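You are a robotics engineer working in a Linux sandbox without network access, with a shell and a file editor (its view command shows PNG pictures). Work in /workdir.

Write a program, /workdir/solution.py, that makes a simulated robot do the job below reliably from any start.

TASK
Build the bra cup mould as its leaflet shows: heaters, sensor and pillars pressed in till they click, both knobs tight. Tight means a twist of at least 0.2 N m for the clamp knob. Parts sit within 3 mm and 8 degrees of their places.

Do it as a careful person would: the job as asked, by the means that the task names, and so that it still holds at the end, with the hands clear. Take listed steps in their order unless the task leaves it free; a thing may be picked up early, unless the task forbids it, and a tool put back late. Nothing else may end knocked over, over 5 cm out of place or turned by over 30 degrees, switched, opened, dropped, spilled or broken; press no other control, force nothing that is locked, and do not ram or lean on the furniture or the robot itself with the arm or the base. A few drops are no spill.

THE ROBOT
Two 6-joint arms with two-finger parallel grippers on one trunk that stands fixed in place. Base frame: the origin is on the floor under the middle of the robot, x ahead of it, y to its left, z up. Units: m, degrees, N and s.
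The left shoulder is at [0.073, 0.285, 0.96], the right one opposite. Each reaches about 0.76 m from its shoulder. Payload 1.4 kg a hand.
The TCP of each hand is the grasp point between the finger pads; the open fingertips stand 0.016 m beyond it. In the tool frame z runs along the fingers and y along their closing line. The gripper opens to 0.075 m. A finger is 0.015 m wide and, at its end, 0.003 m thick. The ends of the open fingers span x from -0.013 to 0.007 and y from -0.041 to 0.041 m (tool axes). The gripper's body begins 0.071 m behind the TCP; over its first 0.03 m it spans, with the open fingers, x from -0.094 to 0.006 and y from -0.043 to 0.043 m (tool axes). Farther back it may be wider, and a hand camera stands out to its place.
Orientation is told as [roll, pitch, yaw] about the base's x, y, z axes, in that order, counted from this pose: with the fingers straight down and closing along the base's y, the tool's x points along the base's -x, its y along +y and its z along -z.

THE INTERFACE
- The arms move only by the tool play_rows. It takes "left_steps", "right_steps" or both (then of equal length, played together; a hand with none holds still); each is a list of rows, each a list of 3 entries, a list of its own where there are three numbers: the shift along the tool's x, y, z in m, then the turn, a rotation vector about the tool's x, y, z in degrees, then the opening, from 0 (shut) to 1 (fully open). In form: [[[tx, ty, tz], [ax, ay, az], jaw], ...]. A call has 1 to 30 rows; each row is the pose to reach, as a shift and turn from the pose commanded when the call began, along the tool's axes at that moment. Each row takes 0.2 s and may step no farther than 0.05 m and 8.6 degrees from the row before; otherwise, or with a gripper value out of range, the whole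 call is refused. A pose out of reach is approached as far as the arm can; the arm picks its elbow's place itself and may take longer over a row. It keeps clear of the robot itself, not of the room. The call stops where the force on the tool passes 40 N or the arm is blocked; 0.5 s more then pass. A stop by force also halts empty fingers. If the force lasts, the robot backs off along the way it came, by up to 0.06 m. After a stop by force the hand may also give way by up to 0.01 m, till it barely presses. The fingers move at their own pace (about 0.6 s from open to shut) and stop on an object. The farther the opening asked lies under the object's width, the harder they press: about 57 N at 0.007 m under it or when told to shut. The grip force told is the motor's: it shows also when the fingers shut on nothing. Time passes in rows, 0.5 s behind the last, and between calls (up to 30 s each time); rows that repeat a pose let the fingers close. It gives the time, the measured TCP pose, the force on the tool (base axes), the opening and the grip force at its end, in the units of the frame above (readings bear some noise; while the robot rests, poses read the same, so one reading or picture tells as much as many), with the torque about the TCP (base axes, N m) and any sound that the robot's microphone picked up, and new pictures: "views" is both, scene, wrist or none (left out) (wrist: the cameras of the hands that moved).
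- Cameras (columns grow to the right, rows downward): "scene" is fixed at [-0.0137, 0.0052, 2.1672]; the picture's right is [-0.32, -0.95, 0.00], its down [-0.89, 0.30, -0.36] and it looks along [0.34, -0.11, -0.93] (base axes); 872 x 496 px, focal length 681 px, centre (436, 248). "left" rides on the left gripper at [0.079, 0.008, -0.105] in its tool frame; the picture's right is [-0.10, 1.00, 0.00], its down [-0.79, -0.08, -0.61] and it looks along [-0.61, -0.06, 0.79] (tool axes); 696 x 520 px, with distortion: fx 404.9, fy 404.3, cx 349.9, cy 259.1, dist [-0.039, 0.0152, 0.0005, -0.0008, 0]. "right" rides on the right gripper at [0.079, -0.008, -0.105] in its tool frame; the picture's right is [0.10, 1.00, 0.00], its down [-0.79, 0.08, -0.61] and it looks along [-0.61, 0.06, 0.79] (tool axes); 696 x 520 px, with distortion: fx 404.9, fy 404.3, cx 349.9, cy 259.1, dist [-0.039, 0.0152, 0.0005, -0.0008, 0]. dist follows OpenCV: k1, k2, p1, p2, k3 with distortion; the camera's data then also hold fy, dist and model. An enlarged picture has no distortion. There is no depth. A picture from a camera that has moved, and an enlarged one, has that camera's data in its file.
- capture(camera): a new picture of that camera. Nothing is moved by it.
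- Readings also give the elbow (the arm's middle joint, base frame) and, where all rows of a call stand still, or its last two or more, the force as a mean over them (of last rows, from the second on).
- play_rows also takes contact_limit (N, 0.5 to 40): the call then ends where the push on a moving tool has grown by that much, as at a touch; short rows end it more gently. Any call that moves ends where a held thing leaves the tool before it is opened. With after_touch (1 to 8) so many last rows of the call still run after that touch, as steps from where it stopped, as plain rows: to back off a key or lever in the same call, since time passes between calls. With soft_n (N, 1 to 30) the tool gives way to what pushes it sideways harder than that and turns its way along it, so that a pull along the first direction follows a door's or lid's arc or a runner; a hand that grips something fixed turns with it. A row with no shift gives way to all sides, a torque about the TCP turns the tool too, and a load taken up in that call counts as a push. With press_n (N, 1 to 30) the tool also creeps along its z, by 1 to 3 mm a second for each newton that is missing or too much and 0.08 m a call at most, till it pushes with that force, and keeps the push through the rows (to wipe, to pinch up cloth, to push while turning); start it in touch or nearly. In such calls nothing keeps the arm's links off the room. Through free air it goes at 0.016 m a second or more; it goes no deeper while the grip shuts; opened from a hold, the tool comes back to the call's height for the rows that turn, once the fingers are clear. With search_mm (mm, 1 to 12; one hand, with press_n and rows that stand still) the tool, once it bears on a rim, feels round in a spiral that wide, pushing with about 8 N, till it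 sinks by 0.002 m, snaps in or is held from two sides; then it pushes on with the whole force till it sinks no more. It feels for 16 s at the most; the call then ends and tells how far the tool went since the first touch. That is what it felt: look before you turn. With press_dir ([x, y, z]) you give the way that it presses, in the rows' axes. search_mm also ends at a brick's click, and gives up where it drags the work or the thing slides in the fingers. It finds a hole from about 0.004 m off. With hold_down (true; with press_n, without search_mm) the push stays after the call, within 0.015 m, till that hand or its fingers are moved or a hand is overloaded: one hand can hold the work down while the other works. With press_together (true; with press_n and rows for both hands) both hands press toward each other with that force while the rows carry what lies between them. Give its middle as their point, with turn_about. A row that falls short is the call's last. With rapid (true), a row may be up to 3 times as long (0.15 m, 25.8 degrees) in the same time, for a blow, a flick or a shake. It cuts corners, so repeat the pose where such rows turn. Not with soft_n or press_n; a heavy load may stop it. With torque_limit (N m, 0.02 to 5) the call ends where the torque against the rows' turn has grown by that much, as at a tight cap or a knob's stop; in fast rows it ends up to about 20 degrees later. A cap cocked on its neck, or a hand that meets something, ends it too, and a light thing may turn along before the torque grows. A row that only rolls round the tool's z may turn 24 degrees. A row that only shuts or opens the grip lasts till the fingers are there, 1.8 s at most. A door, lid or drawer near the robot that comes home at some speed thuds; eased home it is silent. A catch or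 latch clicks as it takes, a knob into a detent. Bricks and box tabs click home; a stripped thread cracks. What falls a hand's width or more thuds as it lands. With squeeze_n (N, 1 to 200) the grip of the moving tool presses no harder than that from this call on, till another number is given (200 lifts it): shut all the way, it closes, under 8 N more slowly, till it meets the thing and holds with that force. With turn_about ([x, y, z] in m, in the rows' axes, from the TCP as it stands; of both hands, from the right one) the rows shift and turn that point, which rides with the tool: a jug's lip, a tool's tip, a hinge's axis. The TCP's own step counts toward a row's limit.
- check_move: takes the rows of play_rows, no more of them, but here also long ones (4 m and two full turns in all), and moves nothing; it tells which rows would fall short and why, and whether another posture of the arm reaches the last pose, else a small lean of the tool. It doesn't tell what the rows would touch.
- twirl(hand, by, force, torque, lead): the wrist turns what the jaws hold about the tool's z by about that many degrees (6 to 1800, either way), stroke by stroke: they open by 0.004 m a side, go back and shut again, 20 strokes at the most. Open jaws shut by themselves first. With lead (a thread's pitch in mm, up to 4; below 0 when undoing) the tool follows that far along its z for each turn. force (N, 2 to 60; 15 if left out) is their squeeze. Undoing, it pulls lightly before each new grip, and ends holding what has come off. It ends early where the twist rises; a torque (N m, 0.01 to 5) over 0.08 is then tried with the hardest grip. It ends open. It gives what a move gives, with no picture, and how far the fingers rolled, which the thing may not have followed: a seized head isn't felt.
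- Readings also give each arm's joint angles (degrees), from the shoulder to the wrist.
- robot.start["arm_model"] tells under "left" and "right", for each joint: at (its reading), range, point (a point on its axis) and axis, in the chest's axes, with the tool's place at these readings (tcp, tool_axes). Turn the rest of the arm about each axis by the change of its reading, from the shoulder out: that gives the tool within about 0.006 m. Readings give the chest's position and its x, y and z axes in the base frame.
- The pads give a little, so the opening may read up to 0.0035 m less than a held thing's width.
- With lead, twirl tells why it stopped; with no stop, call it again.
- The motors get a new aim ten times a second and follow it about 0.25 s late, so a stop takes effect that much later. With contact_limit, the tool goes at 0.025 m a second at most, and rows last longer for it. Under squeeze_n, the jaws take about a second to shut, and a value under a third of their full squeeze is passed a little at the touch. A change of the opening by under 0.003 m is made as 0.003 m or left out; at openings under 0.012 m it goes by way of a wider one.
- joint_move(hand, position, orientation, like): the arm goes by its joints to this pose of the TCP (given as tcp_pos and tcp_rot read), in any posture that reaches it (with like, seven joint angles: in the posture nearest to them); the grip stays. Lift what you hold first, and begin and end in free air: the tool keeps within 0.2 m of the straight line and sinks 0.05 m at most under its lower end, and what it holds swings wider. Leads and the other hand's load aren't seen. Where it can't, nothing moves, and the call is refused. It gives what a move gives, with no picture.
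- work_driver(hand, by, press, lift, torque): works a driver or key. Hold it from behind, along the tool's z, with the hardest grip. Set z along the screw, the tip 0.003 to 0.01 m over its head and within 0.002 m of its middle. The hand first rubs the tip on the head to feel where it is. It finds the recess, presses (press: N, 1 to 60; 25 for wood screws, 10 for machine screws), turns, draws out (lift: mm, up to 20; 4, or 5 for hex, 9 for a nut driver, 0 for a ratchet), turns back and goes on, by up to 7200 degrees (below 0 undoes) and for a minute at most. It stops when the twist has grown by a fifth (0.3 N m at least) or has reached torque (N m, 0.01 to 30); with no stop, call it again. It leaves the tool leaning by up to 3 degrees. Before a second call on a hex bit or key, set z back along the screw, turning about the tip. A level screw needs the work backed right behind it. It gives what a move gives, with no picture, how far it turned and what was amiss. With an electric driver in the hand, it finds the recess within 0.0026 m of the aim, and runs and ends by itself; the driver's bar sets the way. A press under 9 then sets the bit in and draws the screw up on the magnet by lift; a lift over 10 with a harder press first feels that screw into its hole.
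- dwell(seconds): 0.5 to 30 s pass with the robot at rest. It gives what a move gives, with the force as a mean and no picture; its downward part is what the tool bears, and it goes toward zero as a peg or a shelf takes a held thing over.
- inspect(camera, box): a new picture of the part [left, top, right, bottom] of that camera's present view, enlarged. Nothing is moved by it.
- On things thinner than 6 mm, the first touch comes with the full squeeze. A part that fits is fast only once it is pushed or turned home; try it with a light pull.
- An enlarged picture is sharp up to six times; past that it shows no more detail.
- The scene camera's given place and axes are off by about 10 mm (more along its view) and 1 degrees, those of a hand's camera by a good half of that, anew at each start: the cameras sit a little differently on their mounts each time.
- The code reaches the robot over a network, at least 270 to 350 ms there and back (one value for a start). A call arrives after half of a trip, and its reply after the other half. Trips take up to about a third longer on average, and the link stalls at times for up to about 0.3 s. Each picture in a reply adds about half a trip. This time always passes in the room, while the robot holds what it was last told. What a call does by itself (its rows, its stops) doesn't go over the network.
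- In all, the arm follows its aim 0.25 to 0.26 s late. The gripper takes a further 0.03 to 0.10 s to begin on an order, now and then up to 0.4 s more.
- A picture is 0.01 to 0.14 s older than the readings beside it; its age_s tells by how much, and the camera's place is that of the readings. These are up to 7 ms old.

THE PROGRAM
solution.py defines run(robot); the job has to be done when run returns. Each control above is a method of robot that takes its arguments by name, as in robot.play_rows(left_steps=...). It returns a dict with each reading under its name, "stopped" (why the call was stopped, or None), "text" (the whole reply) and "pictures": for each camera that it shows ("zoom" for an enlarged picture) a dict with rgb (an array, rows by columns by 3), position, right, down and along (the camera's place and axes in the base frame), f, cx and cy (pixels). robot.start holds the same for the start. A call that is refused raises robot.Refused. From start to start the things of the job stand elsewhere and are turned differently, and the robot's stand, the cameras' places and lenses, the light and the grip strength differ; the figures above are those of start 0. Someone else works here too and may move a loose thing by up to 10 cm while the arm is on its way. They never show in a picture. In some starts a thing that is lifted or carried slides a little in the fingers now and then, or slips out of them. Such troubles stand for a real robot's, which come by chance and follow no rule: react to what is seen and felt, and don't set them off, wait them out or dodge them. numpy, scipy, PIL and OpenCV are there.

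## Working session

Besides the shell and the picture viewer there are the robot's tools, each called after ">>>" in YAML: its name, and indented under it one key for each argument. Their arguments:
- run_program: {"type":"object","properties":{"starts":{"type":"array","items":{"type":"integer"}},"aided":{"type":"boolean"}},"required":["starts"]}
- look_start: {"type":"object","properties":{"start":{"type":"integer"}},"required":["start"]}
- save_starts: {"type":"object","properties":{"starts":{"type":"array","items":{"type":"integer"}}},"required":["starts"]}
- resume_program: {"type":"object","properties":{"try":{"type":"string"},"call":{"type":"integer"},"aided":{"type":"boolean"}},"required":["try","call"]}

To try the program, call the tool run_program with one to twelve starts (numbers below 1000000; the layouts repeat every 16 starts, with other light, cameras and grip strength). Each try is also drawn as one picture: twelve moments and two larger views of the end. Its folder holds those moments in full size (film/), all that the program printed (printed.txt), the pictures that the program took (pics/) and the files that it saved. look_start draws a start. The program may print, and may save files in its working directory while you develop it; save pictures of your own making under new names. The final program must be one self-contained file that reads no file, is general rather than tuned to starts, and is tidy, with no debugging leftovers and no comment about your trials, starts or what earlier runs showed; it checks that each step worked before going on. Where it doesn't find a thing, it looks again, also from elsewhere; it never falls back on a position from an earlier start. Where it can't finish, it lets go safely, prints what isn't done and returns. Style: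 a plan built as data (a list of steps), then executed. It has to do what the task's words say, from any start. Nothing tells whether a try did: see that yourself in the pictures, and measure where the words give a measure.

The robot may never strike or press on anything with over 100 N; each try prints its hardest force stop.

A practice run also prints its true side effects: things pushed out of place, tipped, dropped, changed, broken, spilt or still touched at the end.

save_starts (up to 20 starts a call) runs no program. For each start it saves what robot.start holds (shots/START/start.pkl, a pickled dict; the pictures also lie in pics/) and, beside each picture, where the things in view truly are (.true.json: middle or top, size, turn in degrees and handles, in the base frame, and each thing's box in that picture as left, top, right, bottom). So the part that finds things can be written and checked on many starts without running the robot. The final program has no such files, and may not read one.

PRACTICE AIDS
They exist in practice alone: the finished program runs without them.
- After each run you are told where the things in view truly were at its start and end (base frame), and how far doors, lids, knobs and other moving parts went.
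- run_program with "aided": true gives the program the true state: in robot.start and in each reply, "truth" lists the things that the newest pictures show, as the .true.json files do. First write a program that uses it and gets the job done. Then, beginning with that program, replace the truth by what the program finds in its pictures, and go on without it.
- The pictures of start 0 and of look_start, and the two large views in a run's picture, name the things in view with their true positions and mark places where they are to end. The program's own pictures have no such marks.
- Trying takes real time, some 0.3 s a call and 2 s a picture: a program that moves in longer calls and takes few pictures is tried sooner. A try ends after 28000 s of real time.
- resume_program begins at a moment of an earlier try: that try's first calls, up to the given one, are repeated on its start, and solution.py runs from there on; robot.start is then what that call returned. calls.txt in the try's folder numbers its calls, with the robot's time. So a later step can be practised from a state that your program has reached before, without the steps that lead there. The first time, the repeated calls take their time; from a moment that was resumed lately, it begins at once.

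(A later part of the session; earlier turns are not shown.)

```bash
cd /workdir; cat dev/src/40_models.py dev/src/45_finding.py dev/src/50_motion.py
```

```text
# ------------------------------------------------------------------ the parts


def rectangle(x, y, z):
    corners = [(x, y, z), (-x, y, z), (-x, -y, z), (x, -y, z)]
    return list(zip(corners, corners[1:] + corners[:1]))


def slab(x, y, z, holes=(), dark=1):
    """A block from its half sizes and its range in z, with (x, y, radius) holes; all in mm."""
    x, y, z = x * MM, y * MM, np.multiply(z, MM)
    return Shape(box((-x, x), (-y, y), z), [(a * MM, b * MM, z[1], r * MM, dark, 0) for a, b, r in holes],
                 lines=rectangle(x, y, z[1]))


def turned(profile, rings):
    """A round body from its (radius, z) profile and the (radius, z, bevel) rings that show, in mm."""
    shape = Shape(Solids(), [np.multiply((0, 0, z, r, 0, bevel), MM) for r, z, bevel in rings])
    for (r0, z0), (r1, z1) in itertools.pairwise(np.multiply(profile, MM)):
        if z1 > z0 + 2.5 * MM:
            shape.cones.append((0, 0, z0, r0, z1, r1))
        if z1 > z0:
            steps = np.linspace((r0, z0), (r1, z1), int(abs(r1 - r0) / (4 * MM)) + 2)
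            for low, high in itertools.pairwise(steps):
                shape.solids += cylinder(min(low[0], high[0]), (low[1], high[1]))
    return shape


def headed(pin, head):
    """A pin with a head, from their radii in mm."""
    return turned([(pin - 0.7, 0), (pin, 1), (pin, 17), (head, 17), (head, 35.5), (head - 1.4, 37)],
                  [(pin, 0, -0.9), (pin, 17, 0), (head, 17, 0), (head, 37, 1.4)])


@dataclass
class Grasp:
    """The tool's pose on a part, the width held, the opening beforehand and a cost.

    A grasp that is not firm serves only to move a part over the table.
    """
    pose: np.ndarray
    width: float
    opening: float
    cost: float = 0.0
    firm: bool = True


def pinch(at, lean, bite, width, cost=0.0, play=16):
    """Fingers that lean about their closing line and reach past a point by bite; in mm and degrees."""
    T = at @ tool_axes(0, lean * DEG) @ shift(-1.0 * MM, 0, (bite - 16) * MM)
    return Grasp(T, width * MM, min((width + play) * MM, FULL_OPENING), cost)


def low_bite(depth, tilt):
    """The bite that takes the fingertips' lowest corner a depth below the point, at a tilt."""
    return (depth - 6 * abs(np.sin(tilt * DEG))) / np.cos(tilt * DEG)


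def rod_grasps(radius, height, bite, lying_height):
    """Grasps of a round part: from above while it stands, and by the fingertips while it lies."""
    grasps = []
    for play, cost in ((16, 0.0), (9, 0.4)):
        grasps += [pinch(shift(z=height * MM), lean, bite, 2 * radius, cost, play) for lean in (-30, -15, 0, 15, 30, 40, 50, 58)]
        grasps += [pinch(shift(z=lying_height * MM), lean, low_bite(radius - 1.2, abs(lean) - 90), 2 * radius, cost + 0.3, play)
                   for lean in (-115, -90, -65, -45, -37, 56, 70, 90, 115, 143)]
    return grasps


def rest_pose(height, tilt, spot):
    """A part tilted by some degrees, with the point spot of its axis at a height; in mm."""
    return shift(z=height * MM) @ rot("y", tilt * DEG) @ shift(z=-spot * MM)


@dataclass(eq=False)
class Kind:
    """A kind of thing: how it looks, how it may lie about and how it may be held.

    tint names its colour and size is how wide that shows. rests tell its poses on a level surface, and
    symmetry by how many degrees it may be turned about its axis.
    """
    name: str
    count: int
    shape: Shape
    tint: str
    size: float
    rests: list
    grasps: list = field(default_factory=list)
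    squeeze: float = 200
    mass: float = 0.0
    symmetry: int = 15

    @property
    def round(self):
        return self.symmetry < 180

    @property
    def small(self):
        return self.size < 0.03

    @property
    def middle(self):
        return self.rests[0][2] * MM

    @property
    def radius(self):
        return self.shape.solids.halves[:, 0].max()

    @property
    def length(self):
        return np.max(self.shape.solids.poses[:, 2, 3] + self.shape.solids.halves[:, 2])

    @property
    def spread(self):
        """How widely and in what steps its outline is sought round a first guess, in mm."""
        return (32, 4) if not self.tint else (4.5, 2.25) if self.small else (20, 5) if self.round else (72, 8)

    @property
    def spins(self):
        return rot("z", np.arange(0, 360, self.symmetry) * DEG)


PLATE_TOP = TABLE + 21 * MM
FRAME_TOP = PLATE_TOP + 52 * MM
PILLAR_HOLES = [(62, 122), (62, -122), (-62, 122), (-62, -122)]
HEATER_HOLES = [(66, 64), (66, -64), (-66, 64), (-66, -64)]
DIE_HOLES = [(0, -64), (0, 64)]
SENSOR_HOLES = [(-30, 0)]
STUDS = [(62, 0), (-62, 0)]
PLATE_HOLES = [(*at, radius) for holes, radius in ((PILLAR_HOLES, 6), (HEATER_HOLES, 5.1), (DIE_HOLES, 15.2), (SENSOR_HOLES, 3.1))
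               for at in holes]
STUD = turned([(4, 0), (4, 65), (3, 66)], [(4, 66, 1)])
PLATE = Kind("plate", 1, slab(80, 138, (-21, 0), PLATE_HOLES).plus(STUD, (62 * MM, 0, 0)).plus(STUD, (-62 * MM, 0, 0)), "", 0.16,
             [(21, 0, 0)], symmetry=360)
HEATER = Kind("heater", 4, headed(5, 8), "white", 14 * MM,
              [(8, 90, 27), (10, 180, 27)], rod_grasps(8, 29, 6, 27))
SENSOR = Kind("sensor", 1, headed(3, 6.5), "yellow", 12 * MM,
              [(6.5, 90, 27), (10, 180, 27)], rod_grasps(6.5, 29, 6, 27))
PILLAR = Kind("pillar", 4, turned([(4, 0), (6, 2), (6, 83), (4, 85)], [(6, 0, -2), (6, 83, 0), (4, 85, 0)]), "", 12 * MM,
              [(6, 90, 42.5)], rod_grasps(6, 66, 13, 58), mass=0.07)
SPRING = Kind("spring", 4, turned([(10, 0), (10, 46)], [(10, 0, 0), (10, 46, 0), (6.6, 46, 0)]), "blue", 18 * MM,
              [(23, 0, 23), (10, 90, 23)], rod_grasps(10, 35, 9, 30), squeeze=25)
SPRING_SHADOW = replace(turned([(9.8, 1), (9.8, 44)], [(9.8, 1, 0), (9.8, 44, 0)]), shadow=True)
KNOB = Kind("knob", 2, turned([(9, 0), (9, 4), (14, 4), (14, 14)], [(14, 4, 0), (14, 14, 0), (4.3, 14, 0)]), "black", 22 * MM,
            [(10, 0, 10)], [pinch(shift(z=11 * MM), lean, low_bite(9, lean), 28, cost, play)
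                           for play, cost in ((16, 0.0), (9, 0.4)) for lean in (-20, -10, 0, 10, 20, 30, 40, 47, 53)])
DIE = Kind("die", 2, turned([(14.7, 0), (14.7, 11), (26, 14.5), (41, 27.5), (49.5, 41), (52, 56)], [(52, 56, 0), (46.8, 56, 0)]), "steel", 0.07,
           [(30, 0, 28), (40, 0, 28), (31, 22, 28), (30, 43, 28)],
           [pinch(shift(0, side * 48 * MM, 48 * MM) @ rot("x", -side * 10 * DEG), lean, 10, 7, max(0, -1 - lean / 10), 20)
            for side in (-1, 1) for lean in range(-40, 51, 10)], mass=0.2)
FRAME_HOLES = [(*at, radius) for holes, radius in ((PILLAR_HOLES, 6.5), (STUDS, 4.9), (DIE_HOLES, 48.4)) for at in holes]
FRAME = Kind("frame", 1, slab(80, 138, (0, 6), FRAME_HOLES, 0).plus(slab(23, 7.5, (6, 28)), (0, 0, 0)), "red", 0.16,
             [(6, 0, 6), (18, 0, 6)],
             [pinch(shift(z=19 * MM) @ rot("z", turn * DEG), lean, low_bite(10, lean), width, cost)
              for turn, width, cost in ((0, 15, 0.0), (90, 46, 0.3)) for lean in range(-30, 51, 10)], mass=0.4, symmetry=180)
RACK_PILLARS = [(35, y) for y in (100, 50, 0, -50)]
RACK_HOLES = {HEATER: [(-35, y) for y in (100, 50, 0, -50)], SENSOR: [(0, -100)], PILLAR: RACK_PILLARS}
RACK = Kind("rack", 1, slab(60, 125, (-22, 0), [(*at, 6.15) for at in RACK_HOLES[HEATER]] + [(0, -100, 4.1)]), "wood", 0.12,
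            [(22, 0, 0)], symmetry=360)
DIE_RACK = Kind("die rack", 1, slab(41, 120, (-22, 0), [(0, -70, 16.5), (0, 70, 16.5)]), "wood", 0.07,
                [(22, 0, 0)], symmetry=360)
# Seats in a host: their places, the height of the part's lowest tip there and how deep it goes, in mm.
SEATS = {(PLATE, HEATER): (HEATER_HOLES, -17, 17), (PLATE, SENSOR): (SENSOR_HOLES, -17, 17),
         (PLATE, PILLAR): (PILLAR_HOLES, -16, 16), (PLATE, DIE): (DIE_HOLES, -10, 10),
         (PLATE, SPRING): (PILLAR_HOLES, 0, 69), (PLATE, FRAME): ([(0, 0)], 46, 23), (PLATE, KNOB): (STUDS, 59.5, 7),
         (RACK, HEATER): (RACK_HOLES[HEATER], -17, 17), (RACK, SENSOR): (RACK_HOLES[SENSOR], -17, 17),
         (RACK, PILLAR): (RACK_PILLARS, -17.5, 17.5), (DIE_RACK, DIE): ([(0, -70), (0, 70)], -10, 10)}
SNAPS = (HEATER, SENSOR, PILLAR)
PARTS = (HEATER, SENSOR, PILLAR, DIE, SPRING, FRAME, KNOB)

# The leaflet stands on the middle of its foot. Its edges and ruled lines run between (y, z) ends, in mm.
LEAFLET_SETBACK, TABLE_DEPTH = 0.385, 0.595
LEAFLET_LEAN = rot("y", 29.5 * DEG)
LEAFLET_LINES = ([[(y, low), (y, 260)] for y, low in ((-210, 0), (-101, 96), (0, 8), (101, 96), (210, 0))]
                 + [[(-210, z), (210, z)] for z in (0, 96, 185)] + [[(-41, 12), (-41, 80)], [(-41, 80), (-158, 80)]])
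LEAFLET = Shape(box((0, 0.15), (-0.21, 0.21), (0, 0.3)).at(LEAFLET_LEAN),
                lines=[apply(LEAFLET_LEAN, np.c_[[0, 0], ends] * MM) for ends in LEAFLET_LINES])
# What stands round the table: other work and a shelf, seen from the plate, and a column at its left end.
NEIGHBOURS = box((-0.4, 0.5), (-1.3, -0.69), (-0.1, 0.19)) + box((0.37, 0.9), (-1.3, 1.0), (-0.1, 0.2))
COLUMN = box((-0.15, 0.5), (0.015, 0.5), (-0.7, 1.2))
WIDE_LEAFLET = box((0, 0.15), (-0.28, 0.28), (0, 0.3)).at(shift(0.11, 0, -0.021) @ LEAFLET_LEAN)
TRUNK = box((-0.3, 0.1), (-0.1, 0.1), (0.0, 1.6)) + cylinder(0.08, (0.9, 1.04), 0.06, 0.3) + cylinder(0.08, (0.9, 1.04), 0.06, -0.3)
# ------------------------------------------------------------------ finding things

SURE = 1.05  # the merit of a fit above which it hardly ever is a mistake


def overhead(picture, height, step):
    """Pixels of a grid on a level plane round the picture's middle, and which of them show."""
    middle = picture.on_level(picture.centre * [1, 0.7], height)
    middle = picture.eye + (middle - picture.eye) * min(1.0, 0.5 / np.linalg.norm(middle - picture.eye))
    radius = np.clip(1.1 * np.linalg.norm(middle - picture.eye), 0.15, 0.32)
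    x, y = np.meshgrid(*[np.arange(v - radius, v + radius, step) for v in middle[:2]])
    points = np.stack([x, y, np.full(x.shape, height)], -1)
    pixels = picture.project(points)
    steep = picture.eye[2] - height > 0.3 * np.linalg.norm(points - picture.eye, axis=2)
    return points, pixels, picture.sees(pixels) & steep & (picture.sample(picture.clear, pixels) > 0)


def tint_map(tone, shown, tint, table_tone):
    """How much each pixel has of a tint: 1 is just enough."""
    red, green, blue = np.moveaxis(tone - table_tone, -1, 0)
    if tint in ("white", "black"):
        light = (red + green + blue) / 3
        coarse = np.where(shown, light, np.median(light[shown]))[::3, ::3]
        around = cv2.medianBlur(np.clip(128 + 60 * coarse, 0, 255).astype(np.uint8), 15)
        contrast = light - (cv2.resize(around, light.shape[::-1]) - 128.0) / 60
        colourless = np.abs(red - blue) < 0.25
        return colourless * np.clip(contrast / (0.1 if tint == "white" else -0.4), -1, 2.5)
    return np.clip({"blue": (blue - red) / 0.35,
                    "yellow": (green - blue - np.abs(red - green)) / 0.35,
                    "red": (red - green - np.abs(green - blue)) / 0.2,
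                    "steel": np.minimum(blue - red, 0.1) / 0.06,
                    "wood": np.minimum(red - green, green - blue) / 0.07}[tint], 0, 2.5)


def seeds(picture, kind, level, table_tone):
    """Points at which a thing of this kind may show: by its colour, or else all over."""
    step = max(kind.size / 12, 1.2 * MM)
    points, pixels, shown = overhead(picture, level + kind.rests[0][0] * MM, step)
    if not shown.any():
        return np.zeros((0, 3))
    if not kind.tint:
        every = int(0.06 / step)
        return points[::every, ::every][cv2.dilate(shown.astype(np.uint8), disc(every // 3))[::every, ::every] > 0]
    amount = shown * tint_map(picture.sample(picture.tone, pixels), shown, kind.tint, table_tone)
    amount = cv2.GaussianBlur(amount.astype(np.float32), (0, 0), 0.3 * kind.size / step)
    if kind is DIE:
        return points[::7, ::7][amount[::7, ::7] > 0.6]
    peaks = (amount > 0.7) & (amount >= cv2.dilate(amount, disc(int(0.9 * kind.size / step))))
    return points[peaks][np.argsort(-amount[peaks])]


def slack_of(kind, scale=1.0):
    """How far a thing's pose may be off from where it was thought to lie."""
    if kind is DIE:
        return freedom([4 * scale] * 3, [6 * scale] * 3)
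    if kind.round:
        return freedom([3 * scale, 3 * scale, 1.0], [0.5, 0.5, 6 * scale])
    return freedom([4 * scale, 4 * scale, 1.5], [1.5 if kind is FRAME else 0.3] * 2 + [2 * scale])


def rested(kind, T):
    """The pose nearest to T in which a small part lies or stands flat on the table or on the mould."""
    height, tilt, spot = min(kind.rests, key=lambda rest: abs(np.cos(rest[1] * DEG) - T[2, 2]))
    x, y, z = (T @ shift(z=spot * MM))[:3, 3]
    level = min((TABLE, PLATE_TOP, FRAME_TOP), key=lambda level: abs(z - height * MM - level))
    return shift(x, y, level) @ rot("z", np.arctan2(T[1, 2], T[0, 2])) @ rest_pose(height, tilt, spot)


def refit(pictures, kind, start, others, scale=1.0, tries=4):
    """The best of a few fits of a thing that lies near a pose."""
    twists, chance = slack_of(kind, scale), np.random.default_rng(0)
    best = fit_outline(pictures, kind.shape, start, twists, 5 * MM * scale, others)
    for _ in range(tries - 1):
        nudged = moved(best.pose, twists @ chance.normal(size=6) * [1, 1, kind is DIE, kind is DIE, kind is DIE, 1])
        best = max(best, fit_outline(pictures, kind.shape, nudged, twists, 3 * MM, others), key=lambda fit: fit.support)
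    return best


def sightings(picture, kind, level, points, others):
    """Fits of things of a kind that rest on a level near some points, the best first."""
    spread, step = kind.spread
    offsets = np.stack(grid(*[np.arange(-spread, spread + 1e-6, step) * MM] * 2, [0.0]), 1)
    guesses = []
    for pixel in picture.project(points):
        poses = []
        for height, tilt, spot in kind.rests:
            headings = np.arange(0, 360, 4 if not kind.round else 15 if tilt % 180 else 360) * DEG
            place = picture.on_level(pixel, level + height * MM)
            poses += list(shift(*place[:2], level) @ rot("z", headings) @ rest_pose(height, tilt, spot))
        guesses += search_outline([picture], kind.shape, poses, offsets, 0.7 * step * MM, 3)
    guesses.sort(key=lambda guess: -guess[0])
    fits = [fit_outline([picture], kind.shape, T, slack_of(kind), 1.2 * step * MM, others)
            for score, T in guesses[:3 * kind.count + 6] if score > 0.15]
    return sorted(fits, key=lambda fit: -fit.merit)


@dataclass(eq=False)
class Thing:
    """A thing on the bench, with the merit of its sighting; it is lost when it is no longer there.

    It may sit in a host; it is placed in its seat of the mould, and then done.
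    """
    kind: Kind
    pose: np.ndarray
    merit: float = 0.0
    host: "Thing" = None
    placed: bool = False
    done: bool = False
    lost: bool = False

    @property
    def solids(self):
        return self.kind.shape.solids.at(self.pose)

    @property
    def middle(self):
        return (self.pose @ shift(z=self.kind.middle))[:3, 3]


@dataclass(eq=False)
class Place:
    """Where a thing may be put, on the table or so deep into a host, and what that costs."""
    local: np.ndarray
    depth: float = 0.0
    host: Thing = None
    cost: float = 0.0

    @property
    def pose(self):
        return self.host.pose @ self.local if self.host else self.local

    def spun(self, spin):
        return replace(self, local=self.local @ spin)

    def tool(self, grasp, height=0.0):
        return raised(self.pose @ grasp.pose, height)
# ------------------------------------------------------------------ moving clear of things

# A finger in slices along the tool's z: from, to, back edge, front edge and thickness, in mm.
FINGER_SLICES = np.array([(16, 11, -4, 7, 3.5), (11, 4, -8, 7, 5), (4, -6, -13, 8, 8), (-6, -18, -20, 9, 11),
                          (-18, -30, -29, 10, 15), (-30, -42, -42, 12, 19), (-42, -51, -64, 13, 22),
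                          (-51, -66, -93, 15, 26)])
FOLDED = np.array([0, -22, 98, 82, 0, 0]) * DEG
FOLDED_ARM = box((-0.16, 0.31), (-0.075, 0.075), (0.09, 0.43))


def hand_solids(opening):
    """Fingers and gripper body in the tool frame."""
    solids = box((-0.094, 0.018), (-0.05, 0.05), (-0.1, -0.066))
    for high, low, back, front, thick in FINGER_SLICES * MM:
        for sense in (-1, 1):
            solids += box((back, front), sorted([sense * opening / 2, sense * (opening / 2 + thick)]), (low, high))
    return solids


def skin(solids, spacing=9 * MM):
    """Points that cover the surface of some solids."""
    points = []
    for T, half, is_round in zip(solids.poses, solids.halves, solids.rounds):
        local = np.stack(grid(*[np.linspace(-1, 1, int(2 * h / spacing) + 2) for h in half]), 1)
        local = local[np.abs(local).max(1) > 0.999]
        if is_round:
            local[:, :2] = unit(local[:, :2]) * np.abs(local[:, :2]).max(1, keepdims=True)
        points.append(apply(T, local * half))
    return np.concatenate(points)


@lru_cache(maxsize=64)
def hand_balls(arm, opening):
    """Balls (x, y, z, radius) in the tool frame that cover the hand and its camera with a margin."""
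    points = np.unique(np.round(skin(hand_solids(opening), 14 * MM) / (2 * MM)), axis=0, return_index=True)[1]
    points = skin(hand_solids(opening), 14 * MM)[points]
    camera = box((-0.01, 0.01), (-0.01, 0.01), (-0.024, 0)).at(arm.given_mount)
    rod = np.linspace(camera.poses[0, :3, 3], [-0.02, 0, -0.122], 9)[1:]
    motor = np.linspace([-HAND_OFFSET, 0, -0.11], [-HAND_OFFSET, 0, -HAND_LENGTH], 4)
    return np.vstack([np.c_[group, np.broadcast_to(radius, len(group))] for group, radius in (
        (points, np.clip(-0.03 * points[:, 2], 0, 3 * MM)), (skin(camera, 0.02), 2.5 * MM), (rod, 0.012), (motor, 0.036))])


def laden_balls(arm, opening):
    """The hand's balls with those of the thing that it holds."""
    if not arm.held:
        return hand_balls(arm, opening)
    load = skin(arm.held.kind.shape.solids.at(inverse(arm.grasp.pose)), max(9 * MM, arm.held.kind.size / 6))
    return np.r_[hand_balls(arm, opening), np.c_[load, np.zeros(len(load))]]


def lowest(arm, q, balls):
    """The height of the lowest of the tool's balls, for each q."""
    tcp = arm.base @ forward(q)
    return np.min(tcp[..., 2, :3] @ balls[:, :3].T - balls[:, 3], -1) + tcp[..., 2, 3]


def clearance(arm, q, solids, balls):
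    """The least gap between the arm with these balls on its tool and the solids, for each q."""
    _, elbow, pitch, yaw, tcp = (arm.base @ T for T in link_frames(q))
    links = np.stack([yaw[:, :3, 3]] + [pitch[:, :3, 3] * (1 - k) + elbow[:, :3, 3] * k for k in (0, 0.2, 0.4, 0.6)], 1)
    points = np.concatenate([apply(tcp, balls[:, :3]), links], 1)
    radii = np.r_[balls[:, 3], np.full(links.shape[1], 0.04)]
    gaps = np.empty(points.shape[:2])
    for group, far in ((radii < 0.01, 0.035), (radii >= 0.01, 0.07)):
        gaps[:, group] = solids.distance(points[:, group], far) - radii[group]
    return gaps.min(1)


def joint_path(corners, stride=0.03):
    """Joint angles through some corners, in even steps that ease off at both ends."""
    weights = np.array([0.55, 0.55, 0.4, 0.3, 0.3, 0.25])
    lengths = np.r_[0, np.cumsum(np.linalg.norm(np.diff(corners, axis=0) * weights, axis=1) + 1e-9)]
    count = int(lengths[-1] / stride) + 2
    even = np.arange(1, count + 1) / count
    along = lengths[-1] * (even - np.sin(2 * np.pi * even) / (2 * np.pi) * min(1.0, 6 / count))
    return np.stack([np.interp(along, lengths, column) for column in np.transpose(corners)], 1)


def route(arm, start, goal, solids, balls, chance):
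    """A joint path that keeps clear, by lifting at the shoulder, folding the arm or swerving on the way."""
    def detours(q):
        lifted = [q - [0, angle * DEG, 0, 0, 0, 0] for angle in (0, 5, 11, 20)]
        return lifted + [q + share * (FOLDED - q) * [0, 1, 1, 1, 1, 0] for share in (0.5, 1.0)]

    ends, ups, downs = np.array([start, goal]), detours(start), detours(goal)
    ways = [[ups[a], downs[b]] for a, b in sorted(itertools.product(range(6), repeat=2), key=sum)]
    ways += [[ups[a], (ups[4] + downs[4]) / 2 + chance.normal(size=6) * 20 * DEG, downs[b] + chance.normal(size=6) * 2 * b * DEG]
             for a, b in chance.integers(6, size=(300, 2))]
    end_gaps, end_heights = clearance(arm, ends, solids, balls) - 2 * MM, lowest(arm, ends, balls) - 3 * MM
    best, best_gap = None, -0.01
    for count, way in enumerate(ways):
        if count > 100 and best is not None:
            break
        corners = np.array([start, *way, goal])
        path = joint_path(corners, 0.014)
        away = np.linalg.norm(forward(path)[:, None, :3, 3] - forward(ends)[:, :3, 3], axis=2)
        gap = (lowest(arm, path, balls) - np.minimum((end_heights + 0.5 * np.maximum(away - 0.02, 0)).min(1), TABLE + 0.07)).min()
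        if gap > best_gap and arm.room(corners).min() >= min(0.0, arm.room(ends).min()):
            gap = min(gap, (clearance(arm, path, solids, balls) - np.minimum((end_gaps + 0.2 * away).min(1), 0.02)).min())
            if gap > best_gap:
                best, best_gap = joint_path(corners), gap
            if gap >= 0:
                break
    return best


def viewpoints(arm, targets, distances, slants, solids, chance):
    """Joint angles, drawn by chance, from which the camera sees a target a little above the fingertips."""
    count = 6000
    heading, spin = chance.uniform(-np.pi, np.pi, (2, count))
    cameras = (shift(*chance.choice(targets, count).T) @ tool_axes(heading, chance.uniform(*slants, count) * DEG, spin)
               @ shift(z=-chance.uniform(*distances, count)) @ rot("x", -14 * DEG))
    q = arm.solve(cameras @ inverse(arm.mount))
    q = q[arm.room(q) > 6 * DEG][:150]
    return q[clearance(arm, q, solids, hand_balls(arm, FULL_OPENING)) > 0.025]
```

```bash
cd /workdir; cat dev/src/60_bench.py
```

```text
# ------------------------------------------------------------------ the bench


class Bench:
    """What is known of the work table, and how the arms move over it and look at it."""

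    def __init__(self, robot):
        self.arms = [Arm(robot, side) for side in ("right", "left")]
        self.mould = self.table = None
        self.front, self.left_end = -0.2, 0.5
        self.leaflet = Solids()
        self.unknown = box((0.22, 1.2), (-1.0, 0.7), (TABLE, 0.85))
        self.things = []
        self.spots = self.bare = self.rack_home = None
        self.table_tones = {arm.side: [] for arm in self.arms}
        self.last_pictures = {}
        self.chance = np.random.default_rng(0)

    def loose(self, kind):
        return [thing for thing in self.things if thing.kind is kind and not thing.done]

    def fitted(self, kind):
        return sum(thing.kind is kind and thing.done for thing in self.things)

    @contextlib.contextmanager
    def supposing(self, without=(), more=()):
        """For a while, take it that some things are gone and others are there."""
        things = self.things
        self.things = [thing for thing in things if thing not in without] + list(more)
        try:
            yield
        finally:
            self.things = things

    def guests(self, host):
        return [thing for thing in self.things if thing.host is host]

    def solids(self, without=()):
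        """Everything on the table."""
        return sum((thing.solids for thing in self.things if thing not in without and not self.holder(thing)), self.leaflet)

    def holder(self, thing):
        return next((arm for arm in self.arms if arm.held is thing), None)

    def other(self, arm):
        return self.arms[arm is self.arms[0]]

    def nearest_arm(self, point):
        """The arm to look at a point with: a near one, and rather the one that is at work."""
        return min(self.arms, key=lambda arm: np.linalg.norm(point - arm.base[:3, 3]) + 0.12 * self.folded(arm))

    def folded(self, arm):
        return np.abs(arm.joints - FOLDED).max() < 8 * DEG

    def obstacles(self, arm, without=()):
        """All but the table top that this arm has to keep off."""
        edge = min(0.18, self.table[0, 3] + self.front - 0.05) if self.mould else 0.18
        platform = box((-0.2, edge), (-0.47, 0.47), (0.835, 0.9))
        solids = TRUNK + platform + FOLDED_ARM.at(self.other(arm).given_base) + self.unknown + self.solids(without)
        return solids + (NEIGHBOURS + COLUMN.at(shift(0, self.left_end))).at(self.table) if self.mould else solids

    def on_table(self, points, margin=0.0):
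        x, y, _ = apply(inverse(self.table), points).T
        return (x > self.front + margin) & (x < self.front + TABLE_DEPTH - margin) & (y > margin - 0.68) & (y < self.left_end - margin)

    def set_pose(self, thing, T):
        """Note a thing's pose; what sits in it goes along."""
        for guest in self.guests(thing):
            guest.pose = T @ inverse(thing.pose) @ guest.pose
        thing.pose = T

    def shape_of(self, host):
        shape = host.kind.shape
        for guest in self.guests(host):
            shape = shape.plus(guest.kind.shape, (inverse(host.pose) @ guest.pose)[:3, 3])
        return shape

    # ---- moving

    def travel(self, arm, goals, opening=None):
        """Take an arm through free air to the first of some postures that it can get to."""
        self.fold(self.other(arm))
        self.steer(arm, goals, arm.opening if opening is None else opening)

    def fold(self, arm):
        if not self.folded(arm):
            self.steer(arm, [FOLDED], arm.opening)

    def steer(self, arm, goals, opening):
        balls = laden_balls(arm, max(arm.width, opening))
        for goal in goals[:6]:
            if arm.lost:
                arm.resync()
            path = route(arm, arm.joints, goal, self.obstacles(arm), balls, self.chance)
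            if path is not None:
                arm.opening = opening
                try:
                    return arm.follow(path)
                except Trouble:
                    if arm.held:
                        raise
        raise Trouble(f"the {arm.side} arm finds no free way")

    def views_of(self, arm, point, nearest):
        """Postures from which the camera looks down at a point, from about as near as told."""
        for farther in (0.0, 0.05, 0.1, 0.2):
            q = viewpoints(arm, [point], (nearest, nearest + 0.04 + farther), (0, 45 + 100 * farther), self.obstacles(arm), self.chance)
            if len(q) > 20:
                break
        return q

    def view(self, arm, point, nearest, whim=0.0, like=None):
        """A picture of a point from a steep place, in a posture like the present or a given one, but for a whim."""
        q = self.views_of(arm, point, nearest)
        like = (arm.joints if like is None else like) + whim * self.chance.normal(size=6)
        steep = -(arm.base @ forward(q) @ arm.mount)[:, 2, 2]
        self.travel(arm, q[np.argsort(np.linalg.norm(q - like, axis=1) - 2 * steep)], FULL_OPENING)
        return self.look(arm)

    def look(self, arm, box=None):
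        picture = arm.look(box)
        picture.cover(hand_solids(arm.width).at(arm.tool))
        keep(picture, f"p{arm.robot.n}")  # dev
        return picture

    # ---- calibrating on the plate

    def see_plate(self, picture, slack):
        """The plate's pose as its holes show in this picture, or None."""
        holes = np.multiply(PLATE_HOLES, MM)
        T, matched = match_holes(picture, holes, PLATE_TOP, slack, self.mould.pose if self.mould else None)
        if len(matched) < 5:
            return None
        points = np.c_[holes[list(matched), :2], np.zeros(len(matched))]
        pixels, twists = np.array(list(matched.values())), freedom([30] * 3, [5] * 3)
        amounts = least_squares(lambda a: np.r_[(picture.project(apply(moved(T, twists @ a), points)) - pixels).ravel(), a],
                                np.zeros(6), loss="soft_l1").x
        fit = fit_outline([picture], PLATE.shape, moved(T, twists @ amounts), freedom([5] * 3, [1.5] * 3), 3 * MM)
        return fit.pose if fit.support > 0.55 else None

    def find_plate(self, arm):
        for x, y in ((0.52, -0.07), (0.45, -0.2), (0.62, -0.1), (0.45, 0.05)) * 2:
            q = viewpoints(arm, [(x, y, PLATE_TOP)], (0.38, 0.44), (15, 45), self.obstacles(arm), self.chance)
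            if len(q):
                self.travel(arm, q[np.abs(q - arm.joints).sum(1).argsort()])
                picture = self.look(arm)
                T = self.see_plate(picture, 0.2)
                if T is not None:
                    self.mould = Thing(PLATE, flat(T, PLATE_TOP), done=True)
                    self.things.append(self.mould)
                    arm.calibrate(self.mould.pose @ inverse(T) @ picture.place)
                    self.centre_on(arm)
                    return
        raise Trouble("the plate is not in sight")

    def centre_on(self, arm):
        """Shift and turn the world frame so that this arm's base lies where the robot tells it."""
        change = flat(arm.given_base) @ inverse(flat(arm.base @ rot("z", arm.errors[6])))
        self.mould.pose = change @ self.mould.pose
        arm.views = [(joints, change @ place) for joints, place in arm.views]
        arm.calibrate(arm.views.pop()[1])
        self.table, self.leaflet = self.mould.pose, WIDE_LEAFLET.at(self.mould.pose)

    def calibrate(self, arm, count=9):
        """Look at the plate from postures that differ much and fit the arm's errors; give the pictures."""
        taken, pictures = [arm.joints], []
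        for attempt in range(2 * count):
            q = self.views_of(arm, self.mould.middle, 0.36 - 0.035 * min(len(arm.views), 3))
            novelty = np.linalg.norm((q[:, None] - taken) * [2, 1, 1, 1, 1, 0.5], axis=2).min(1)
            steep = -(arm.base @ forward(q) @ arm.mount)[:, 2, 2]
            self.travel(arm, q[np.argsort(-novelty if arm.views else 0.3 * np.abs(q[:, 4]) - steep - attempt * novelty)])
            taken.append(arm.joints)
            picture = self.look(arm)
            T = self.see_plate(picture, 0.2 if len(arm.views) < 3 else 0.06)
            log(arm.side, attempt, None if T is None else mm(difference(T, self.mould.pose)))  # dev
            if T is not None:
                arm.calibrate(self.mould.pose @ inverse(T) @ picture.place)
                pictures.append(picture)
                if arm is self.arms[0]:
                    self.centre_on(arm)
            if len(arm.views) >= count:
                break
        if len(pictures) < 5:
            raise Trouble(f"the {arm.side} camera does not make out the plate")
        self.last_pictures[arm.side] = pictures[-1]
        return [Picture(p.rgb, p.f, p.centre, place).cover(p.screen.at(place @ inverse(p.place)))
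                for p, (_, place) in zip(pictures, arm.views[-len(pictures):])]

    def find_leaflet(self, pictures):
        """Place the leaflet, and by it the table's edges."""
        offsets = np.stack(grid(np.arange(-0.05, 0.051, 0.004), np.arange(-0.08, 0.081, 0.005), [0.0]), 1)
        plate = flat(self.mould.pose, TABLE)
        guesses = search_outline(pictures, LEAFLET, plate @ shift(0.148) @ rot("z", np.arange(-10, 11) * DEG), offsets, 3 * MM, 3)
        fit = max((fit_outline(pictures, LEAFLET, T, freedom([3, 3, 1], [0.1, 1, 0.7]), 4 * MM) for _, T in guesses),
                  key=lambda fit: fit.support)
        log("leaflet", fit.support, fit.count, mm(difference(fit.pose, self.mould.pose)))  # dev
        if fit.support > 0.4:
            self.leaflet = LEAFLET.solids.at(flat(fit.pose, TABLE))
        self.front = (inverse(plate) @ fit.pose)[0, 3] - LEAFLET_SETBACK
        spots = np.stack(grid(np.arange(0.1, 1.1, 0.015), np.arange(-1.0, 0.7, 0.015), [TABLE]), 1)
        self.spots = spots[self.on_table(spots, -0.03) & (self.leaflet.distance(spots) > 0.005)]
        self.bare = np.zeros(len(self.spots))

    # ---- finding the parts

    def sight(self, picture, eye, axes):
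        """How well a camera like this picture's would show each spot of the table from a place."""
        rays = self.spots + 0.015 * Z - eye
        length = np.linalg.norm(rays, axis=1)
        pixels = picture.project(picture.eye + rays @ axes @ picture.place[:3, :3].T)
        return (picture.sees(pixels) * picture.sample(picture.open_view, pixels[None])[0]
                * np.clip((-rays[:, 2] / length - 0.35) / 0.35, 0, 1) * np.clip((0.6 - length) / 0.17, 0, 1))

    def scan(self, need, least):
        """Pictures from the places that show most of the spots that need a look."""
        need = need * (self.solids().distance(self.spots + 0.01 * Z) > 0)
        arm = min(self.arms, key=self.folded)
        for _ in range(24):
            options = []
            for hand in (arm, self.other(arm)) if need.max() > 0.3 else ():
                q = viewpoints(hand, self.spots[need > 0.3], (0.3, 0.45), (0, 48), self.obstacles(hand), self.chance)
                for joints, camera in zip(q, hand.base @ forward(q) @ hand.mount):
                    gain = np.minimum(need, self.sight(self.last_pictures[hand.side], camera[:3, 3], camera[:3, :3])).sum()
                    options.append((gain / (1 + 0.08 * np.abs(joints - hand.joints).sum() + 0.6 * (hand is not arm)), hand, joints))
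            if not options or max(option[0] for option in options) < least:
                return
            options.sort(key=lambda option: -option[0])
            arm = options[0][1]
            self.travel(arm, [joints for _, hand, joints in options if hand is arm], FULL_OPENING)
            picture = self.look(arm)
            shown = self.sight(picture, picture.eye, picture.place[:3, :3])
            hidden = self.solids().hide(self.spots + 0.01 * Z, picture.eye)
            need = np.maximum(0, need - shown * np.where(hidden, 0.4, 1.0))
            self.note_table(picture, arm, (shown > 0) & ~hidden)
            yield picture, arm

    def note_table(self, picture, arm, shown):
        """Learn the table's colour, and which of its spots are bare."""
        tones = picture.sample(picture.tone, picture.project(self.spots)[None])[0]
        self.table_tones[arm.side].extend(tones[shown & self.on_table(self.spots, 0.02) & (np.ptp(tones, axis=1) < 0.35)])
        hue = np.ptp(tones - np.median(self.table_tones[arm.side], 0), axis=1)
        self.bare += shown * np.where(hue < 0.12, 1.0, -1.0)

    def detect(self, picture, arm, kind, level=TABLE):
        """Note the things of a kind that a picture shows on a level."""
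        others = self.solids(self.loose(kind) + (self.loose(DIE_RACK) if kind is DIE else self.loose(DIE) * (kind is DIE_RACK)))
        points = seeds(picture, kind, level, np.median(self.table_tones[arm.side], 0))
        points = points[self.on_table(points, -0.04) & (others.distance(points) > 2 * MM)]
        points = points[~others.hide(points, picture.eye)]
        if level > TABLE:
            points = points[others.distance(points * [1, 1, 0] + level * Z) < 2 * MM]
        for fit in sightings(picture, kind, level, points[:15] if kind.tint and kind is not DIE else points, others):
            thing = Thing(kind, rested(kind, fit.pose) if kind.small else fit.pose, fit.merit)
            hull = np.r_[skin(thing.solids), [thing.middle]]
            twins = [twin for twin in self.loose(kind) if twin.solids.distance(hull).min() < -1.5 * MM
                     or np.linalg.norm(twin.middle - thing.middle) < 0.7 * kind.size]
            if (fit.support > 0.55 and fit.count > 20 and np.mean(others.distance(hull) < -3 * MM) < 0.02
                    and all(twin.merit < fit.merit and not twin.host for twin in twins)):
                self.things = [other for other in self.things if other not in twins] + [thing]

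    def surroundings(self, thing):
        """What may hide a thing in a picture."""
        return self.solids([thing] + (self.loose(DIE_RACK) if thing.kind is DIE else []))

    def place_host(self, host, picture, others=None):
        """Correct the pose of the plate or a rack by a picture; tell whether it shows there."""
        fit = fit_outline([picture], self.shape_of(host), host.pose, freedom([3, 3, 1.5], [0.2, 0.2, 0.8]), 6 * MM,
                          self.solids([host] + self.guests(host)) + (others or Solids()))
        log("host", host.kind.name, round(fit.support, 2), fit.count, mm(difference(fit.pose, host.pose)))  # dev
        if fit.support > 0.45:
            self.set_pose(host, fit.pose)
        return fit.support > 0.45

    def locate(self, host):
        """Find the plate or a rack anew after it has moved."""
        arm, shape = self.nearest_arm(host.middle), self.shape_of(host)
        others = self.solids([host] + self.guests(host))
        offsets = np.stack(grid(*[np.arange(-0.114, 0.115, 0.006)] * 2, [0.0]), 1)
        poses = flat(host.pose, TABLE + host.kind.rests[0][0] * MM) @ rot("z", np.arange(-42, 43, 3) * DEG)
        for attempt in range(4):
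            picture = self.view(arm, host.middle, 0.3 + 0.02 * attempt, attempt)
            fits = [fit_outline([picture], shape, T, slack_of(host.kind), 7 * MM, others)
                    for _, T in search_outline([picture], shape, poses, offsets, 4 * MM, 5)]
            fit = max(fits, key=lambda fit: fit.merit)
            log("locate", host.kind.name, round(fit.support, 2), fit.count, mm(difference(fit.pose, host.pose)))  # dev
            if fit.support > 0.7 - 0.05 * attempt and fit.count > 80:
                host.lost = False
                return self.set_pose(host, fit.pose)
        raise Trouble(f"the {host.kind.name} is not in sight")

    def recheck(self, thing, pictures):
        """Correct a thing's pose by close pictures; tell whether the last one shows it there."""
        kind, others, picture = thing.kind, self.surroundings(thing), pictures[-1]
        if thing.host:
            if not self.place_host(thing.host, picture) and len(pictures) == 1:
                thing.host.lost = True
                raise Trouble(f"the {thing.host.kind.name} is not where it was")
            fit = fit_outline(pictures[-1:], kind.shape, thing.pose, freedom([1.5, 1.5, 0.5], [0.5] * 3), 3 * MM, others)
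        else:
            fit = refit(pictures, kind, thing.pose, others)
            level = min((TABLE, PLATE_TOP, FRAME_TOP), key=lambda level: abs(skin(thing.solids)[:, 2].min() - level)) if kind.small else TABLE
            for guess in sightings(picture, kind, level, thing.middle[None], others)[:3] if kind.round else ():
                rival = refit(pictures, kind, guess.pose, others, tries=1)
                if rival.merit > 1.15 * fit.merit:
                    fit = rival
        last = fit_outline([picture], kind.shape, fit.pose, 0.3 * slack_of(kind), 2 * MM, others)
        log("recheck", kind.name, round(fit.support, 2), round(last.support, 2), last.count, mm(difference(fit.pose, thing.pose)))  # dev
        shows = last.support > (0.5 if len(pictures) == 1 else 0.33)
        if shows:
            thing.merit = max(thing.merit, 1.01 * SURE)
            thing.pose = rested(kind, fit.pose) if kind.small and not thing.host else fit.pose
        return shows

    def missing(self, kind):
        return kind.count - sum(thing.kind is kind and (thing.done or thing.merit > SURE) for thing in self.things)

    def survey(self):
        """Look over the whole table, and again while something is missing."""
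        kinds = (RACK, FRAME, DIE, DIE_RACK, SPRING, KNOB, SENSOR, HEATER)
        for again in range(3):
            need = np.ones(len(self.spots))
            views = list(self.scan(need, 6 + 10 * again))
            for kind in kinds:
                for picture, arm in views if self.missing(kind) > 0 else ():
                    self.detect(picture, arm, kind)
                found = sorted(self.loose(kind), key=lambda thing: -thing.merit)
                self.things = [thing for thing in self.things if thing not in found[kind.count + kind.round:]]
                if found and not kind.round:
                    found[0].pose = refit([p for p, _ in views], kind, found[0].pose, self.solids(found)).pose
                if kind is RACK and found and not self.guests(found[0]):
                    self.rack_home = found[0].pose
                    self.things += [Thing(PILLAR, place.pose, 2 * SURE, found[0]) for place in self.seats(found[0], PILLAR)]
            log("survey", len(views), [(t.kind.name, round(t.merit, 2), (t.middle / MM).round()) for t in self.things])  # dev
            if all(self.missing(kind) <= 0 for kind in kinds if kind is not DIE_RACK):
                break
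        self.unknown = Solids()
        for thing in self.loose(FRAME) + self.loose(DIE):
            self.left_end = max(self.left_end, apply(inverse(self.table), skin(thing.solids))[:, 1].max())

    def search(self, kind, near):
        """Look for a thing that is not where it was: first round that place, then all over."""
        distance = np.linalg.norm(self.spots[:, :2] - near[:2], axis=1)
        for need, least in ((1.0 * (distance < 0.15), 2), (np.ones(len(distance)), 8), (1.0 * (distance < 0.25), 2)):
            for picture, arm in self.scan(need, least):
                for level in (TABLE, PLATE_TOP, FRAME_TOP)[:2 + self.fitted(FRAME)]:
                    self.detect(picture, arm, kind, level)
                    if self.missing(kind) <= 0:
                        return

    def seats(self, host, kind):
        """The host's seats for a kind that are still free."""
        places, height, depth = SEATS[host.kind, kind]
        seats = [Place(shift(x * MM, y * MM, height * MM), depth * MM, host) for x, y in places]
        taken = [guest for guest in self.guests(host) if guest.kind is kind or host is not self.mould]
        return [seat for seat in seats if all(np.linalg.norm((guest.pose - seat.pose)[:2, 3]) > 0.01 for guest in taken)]
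```

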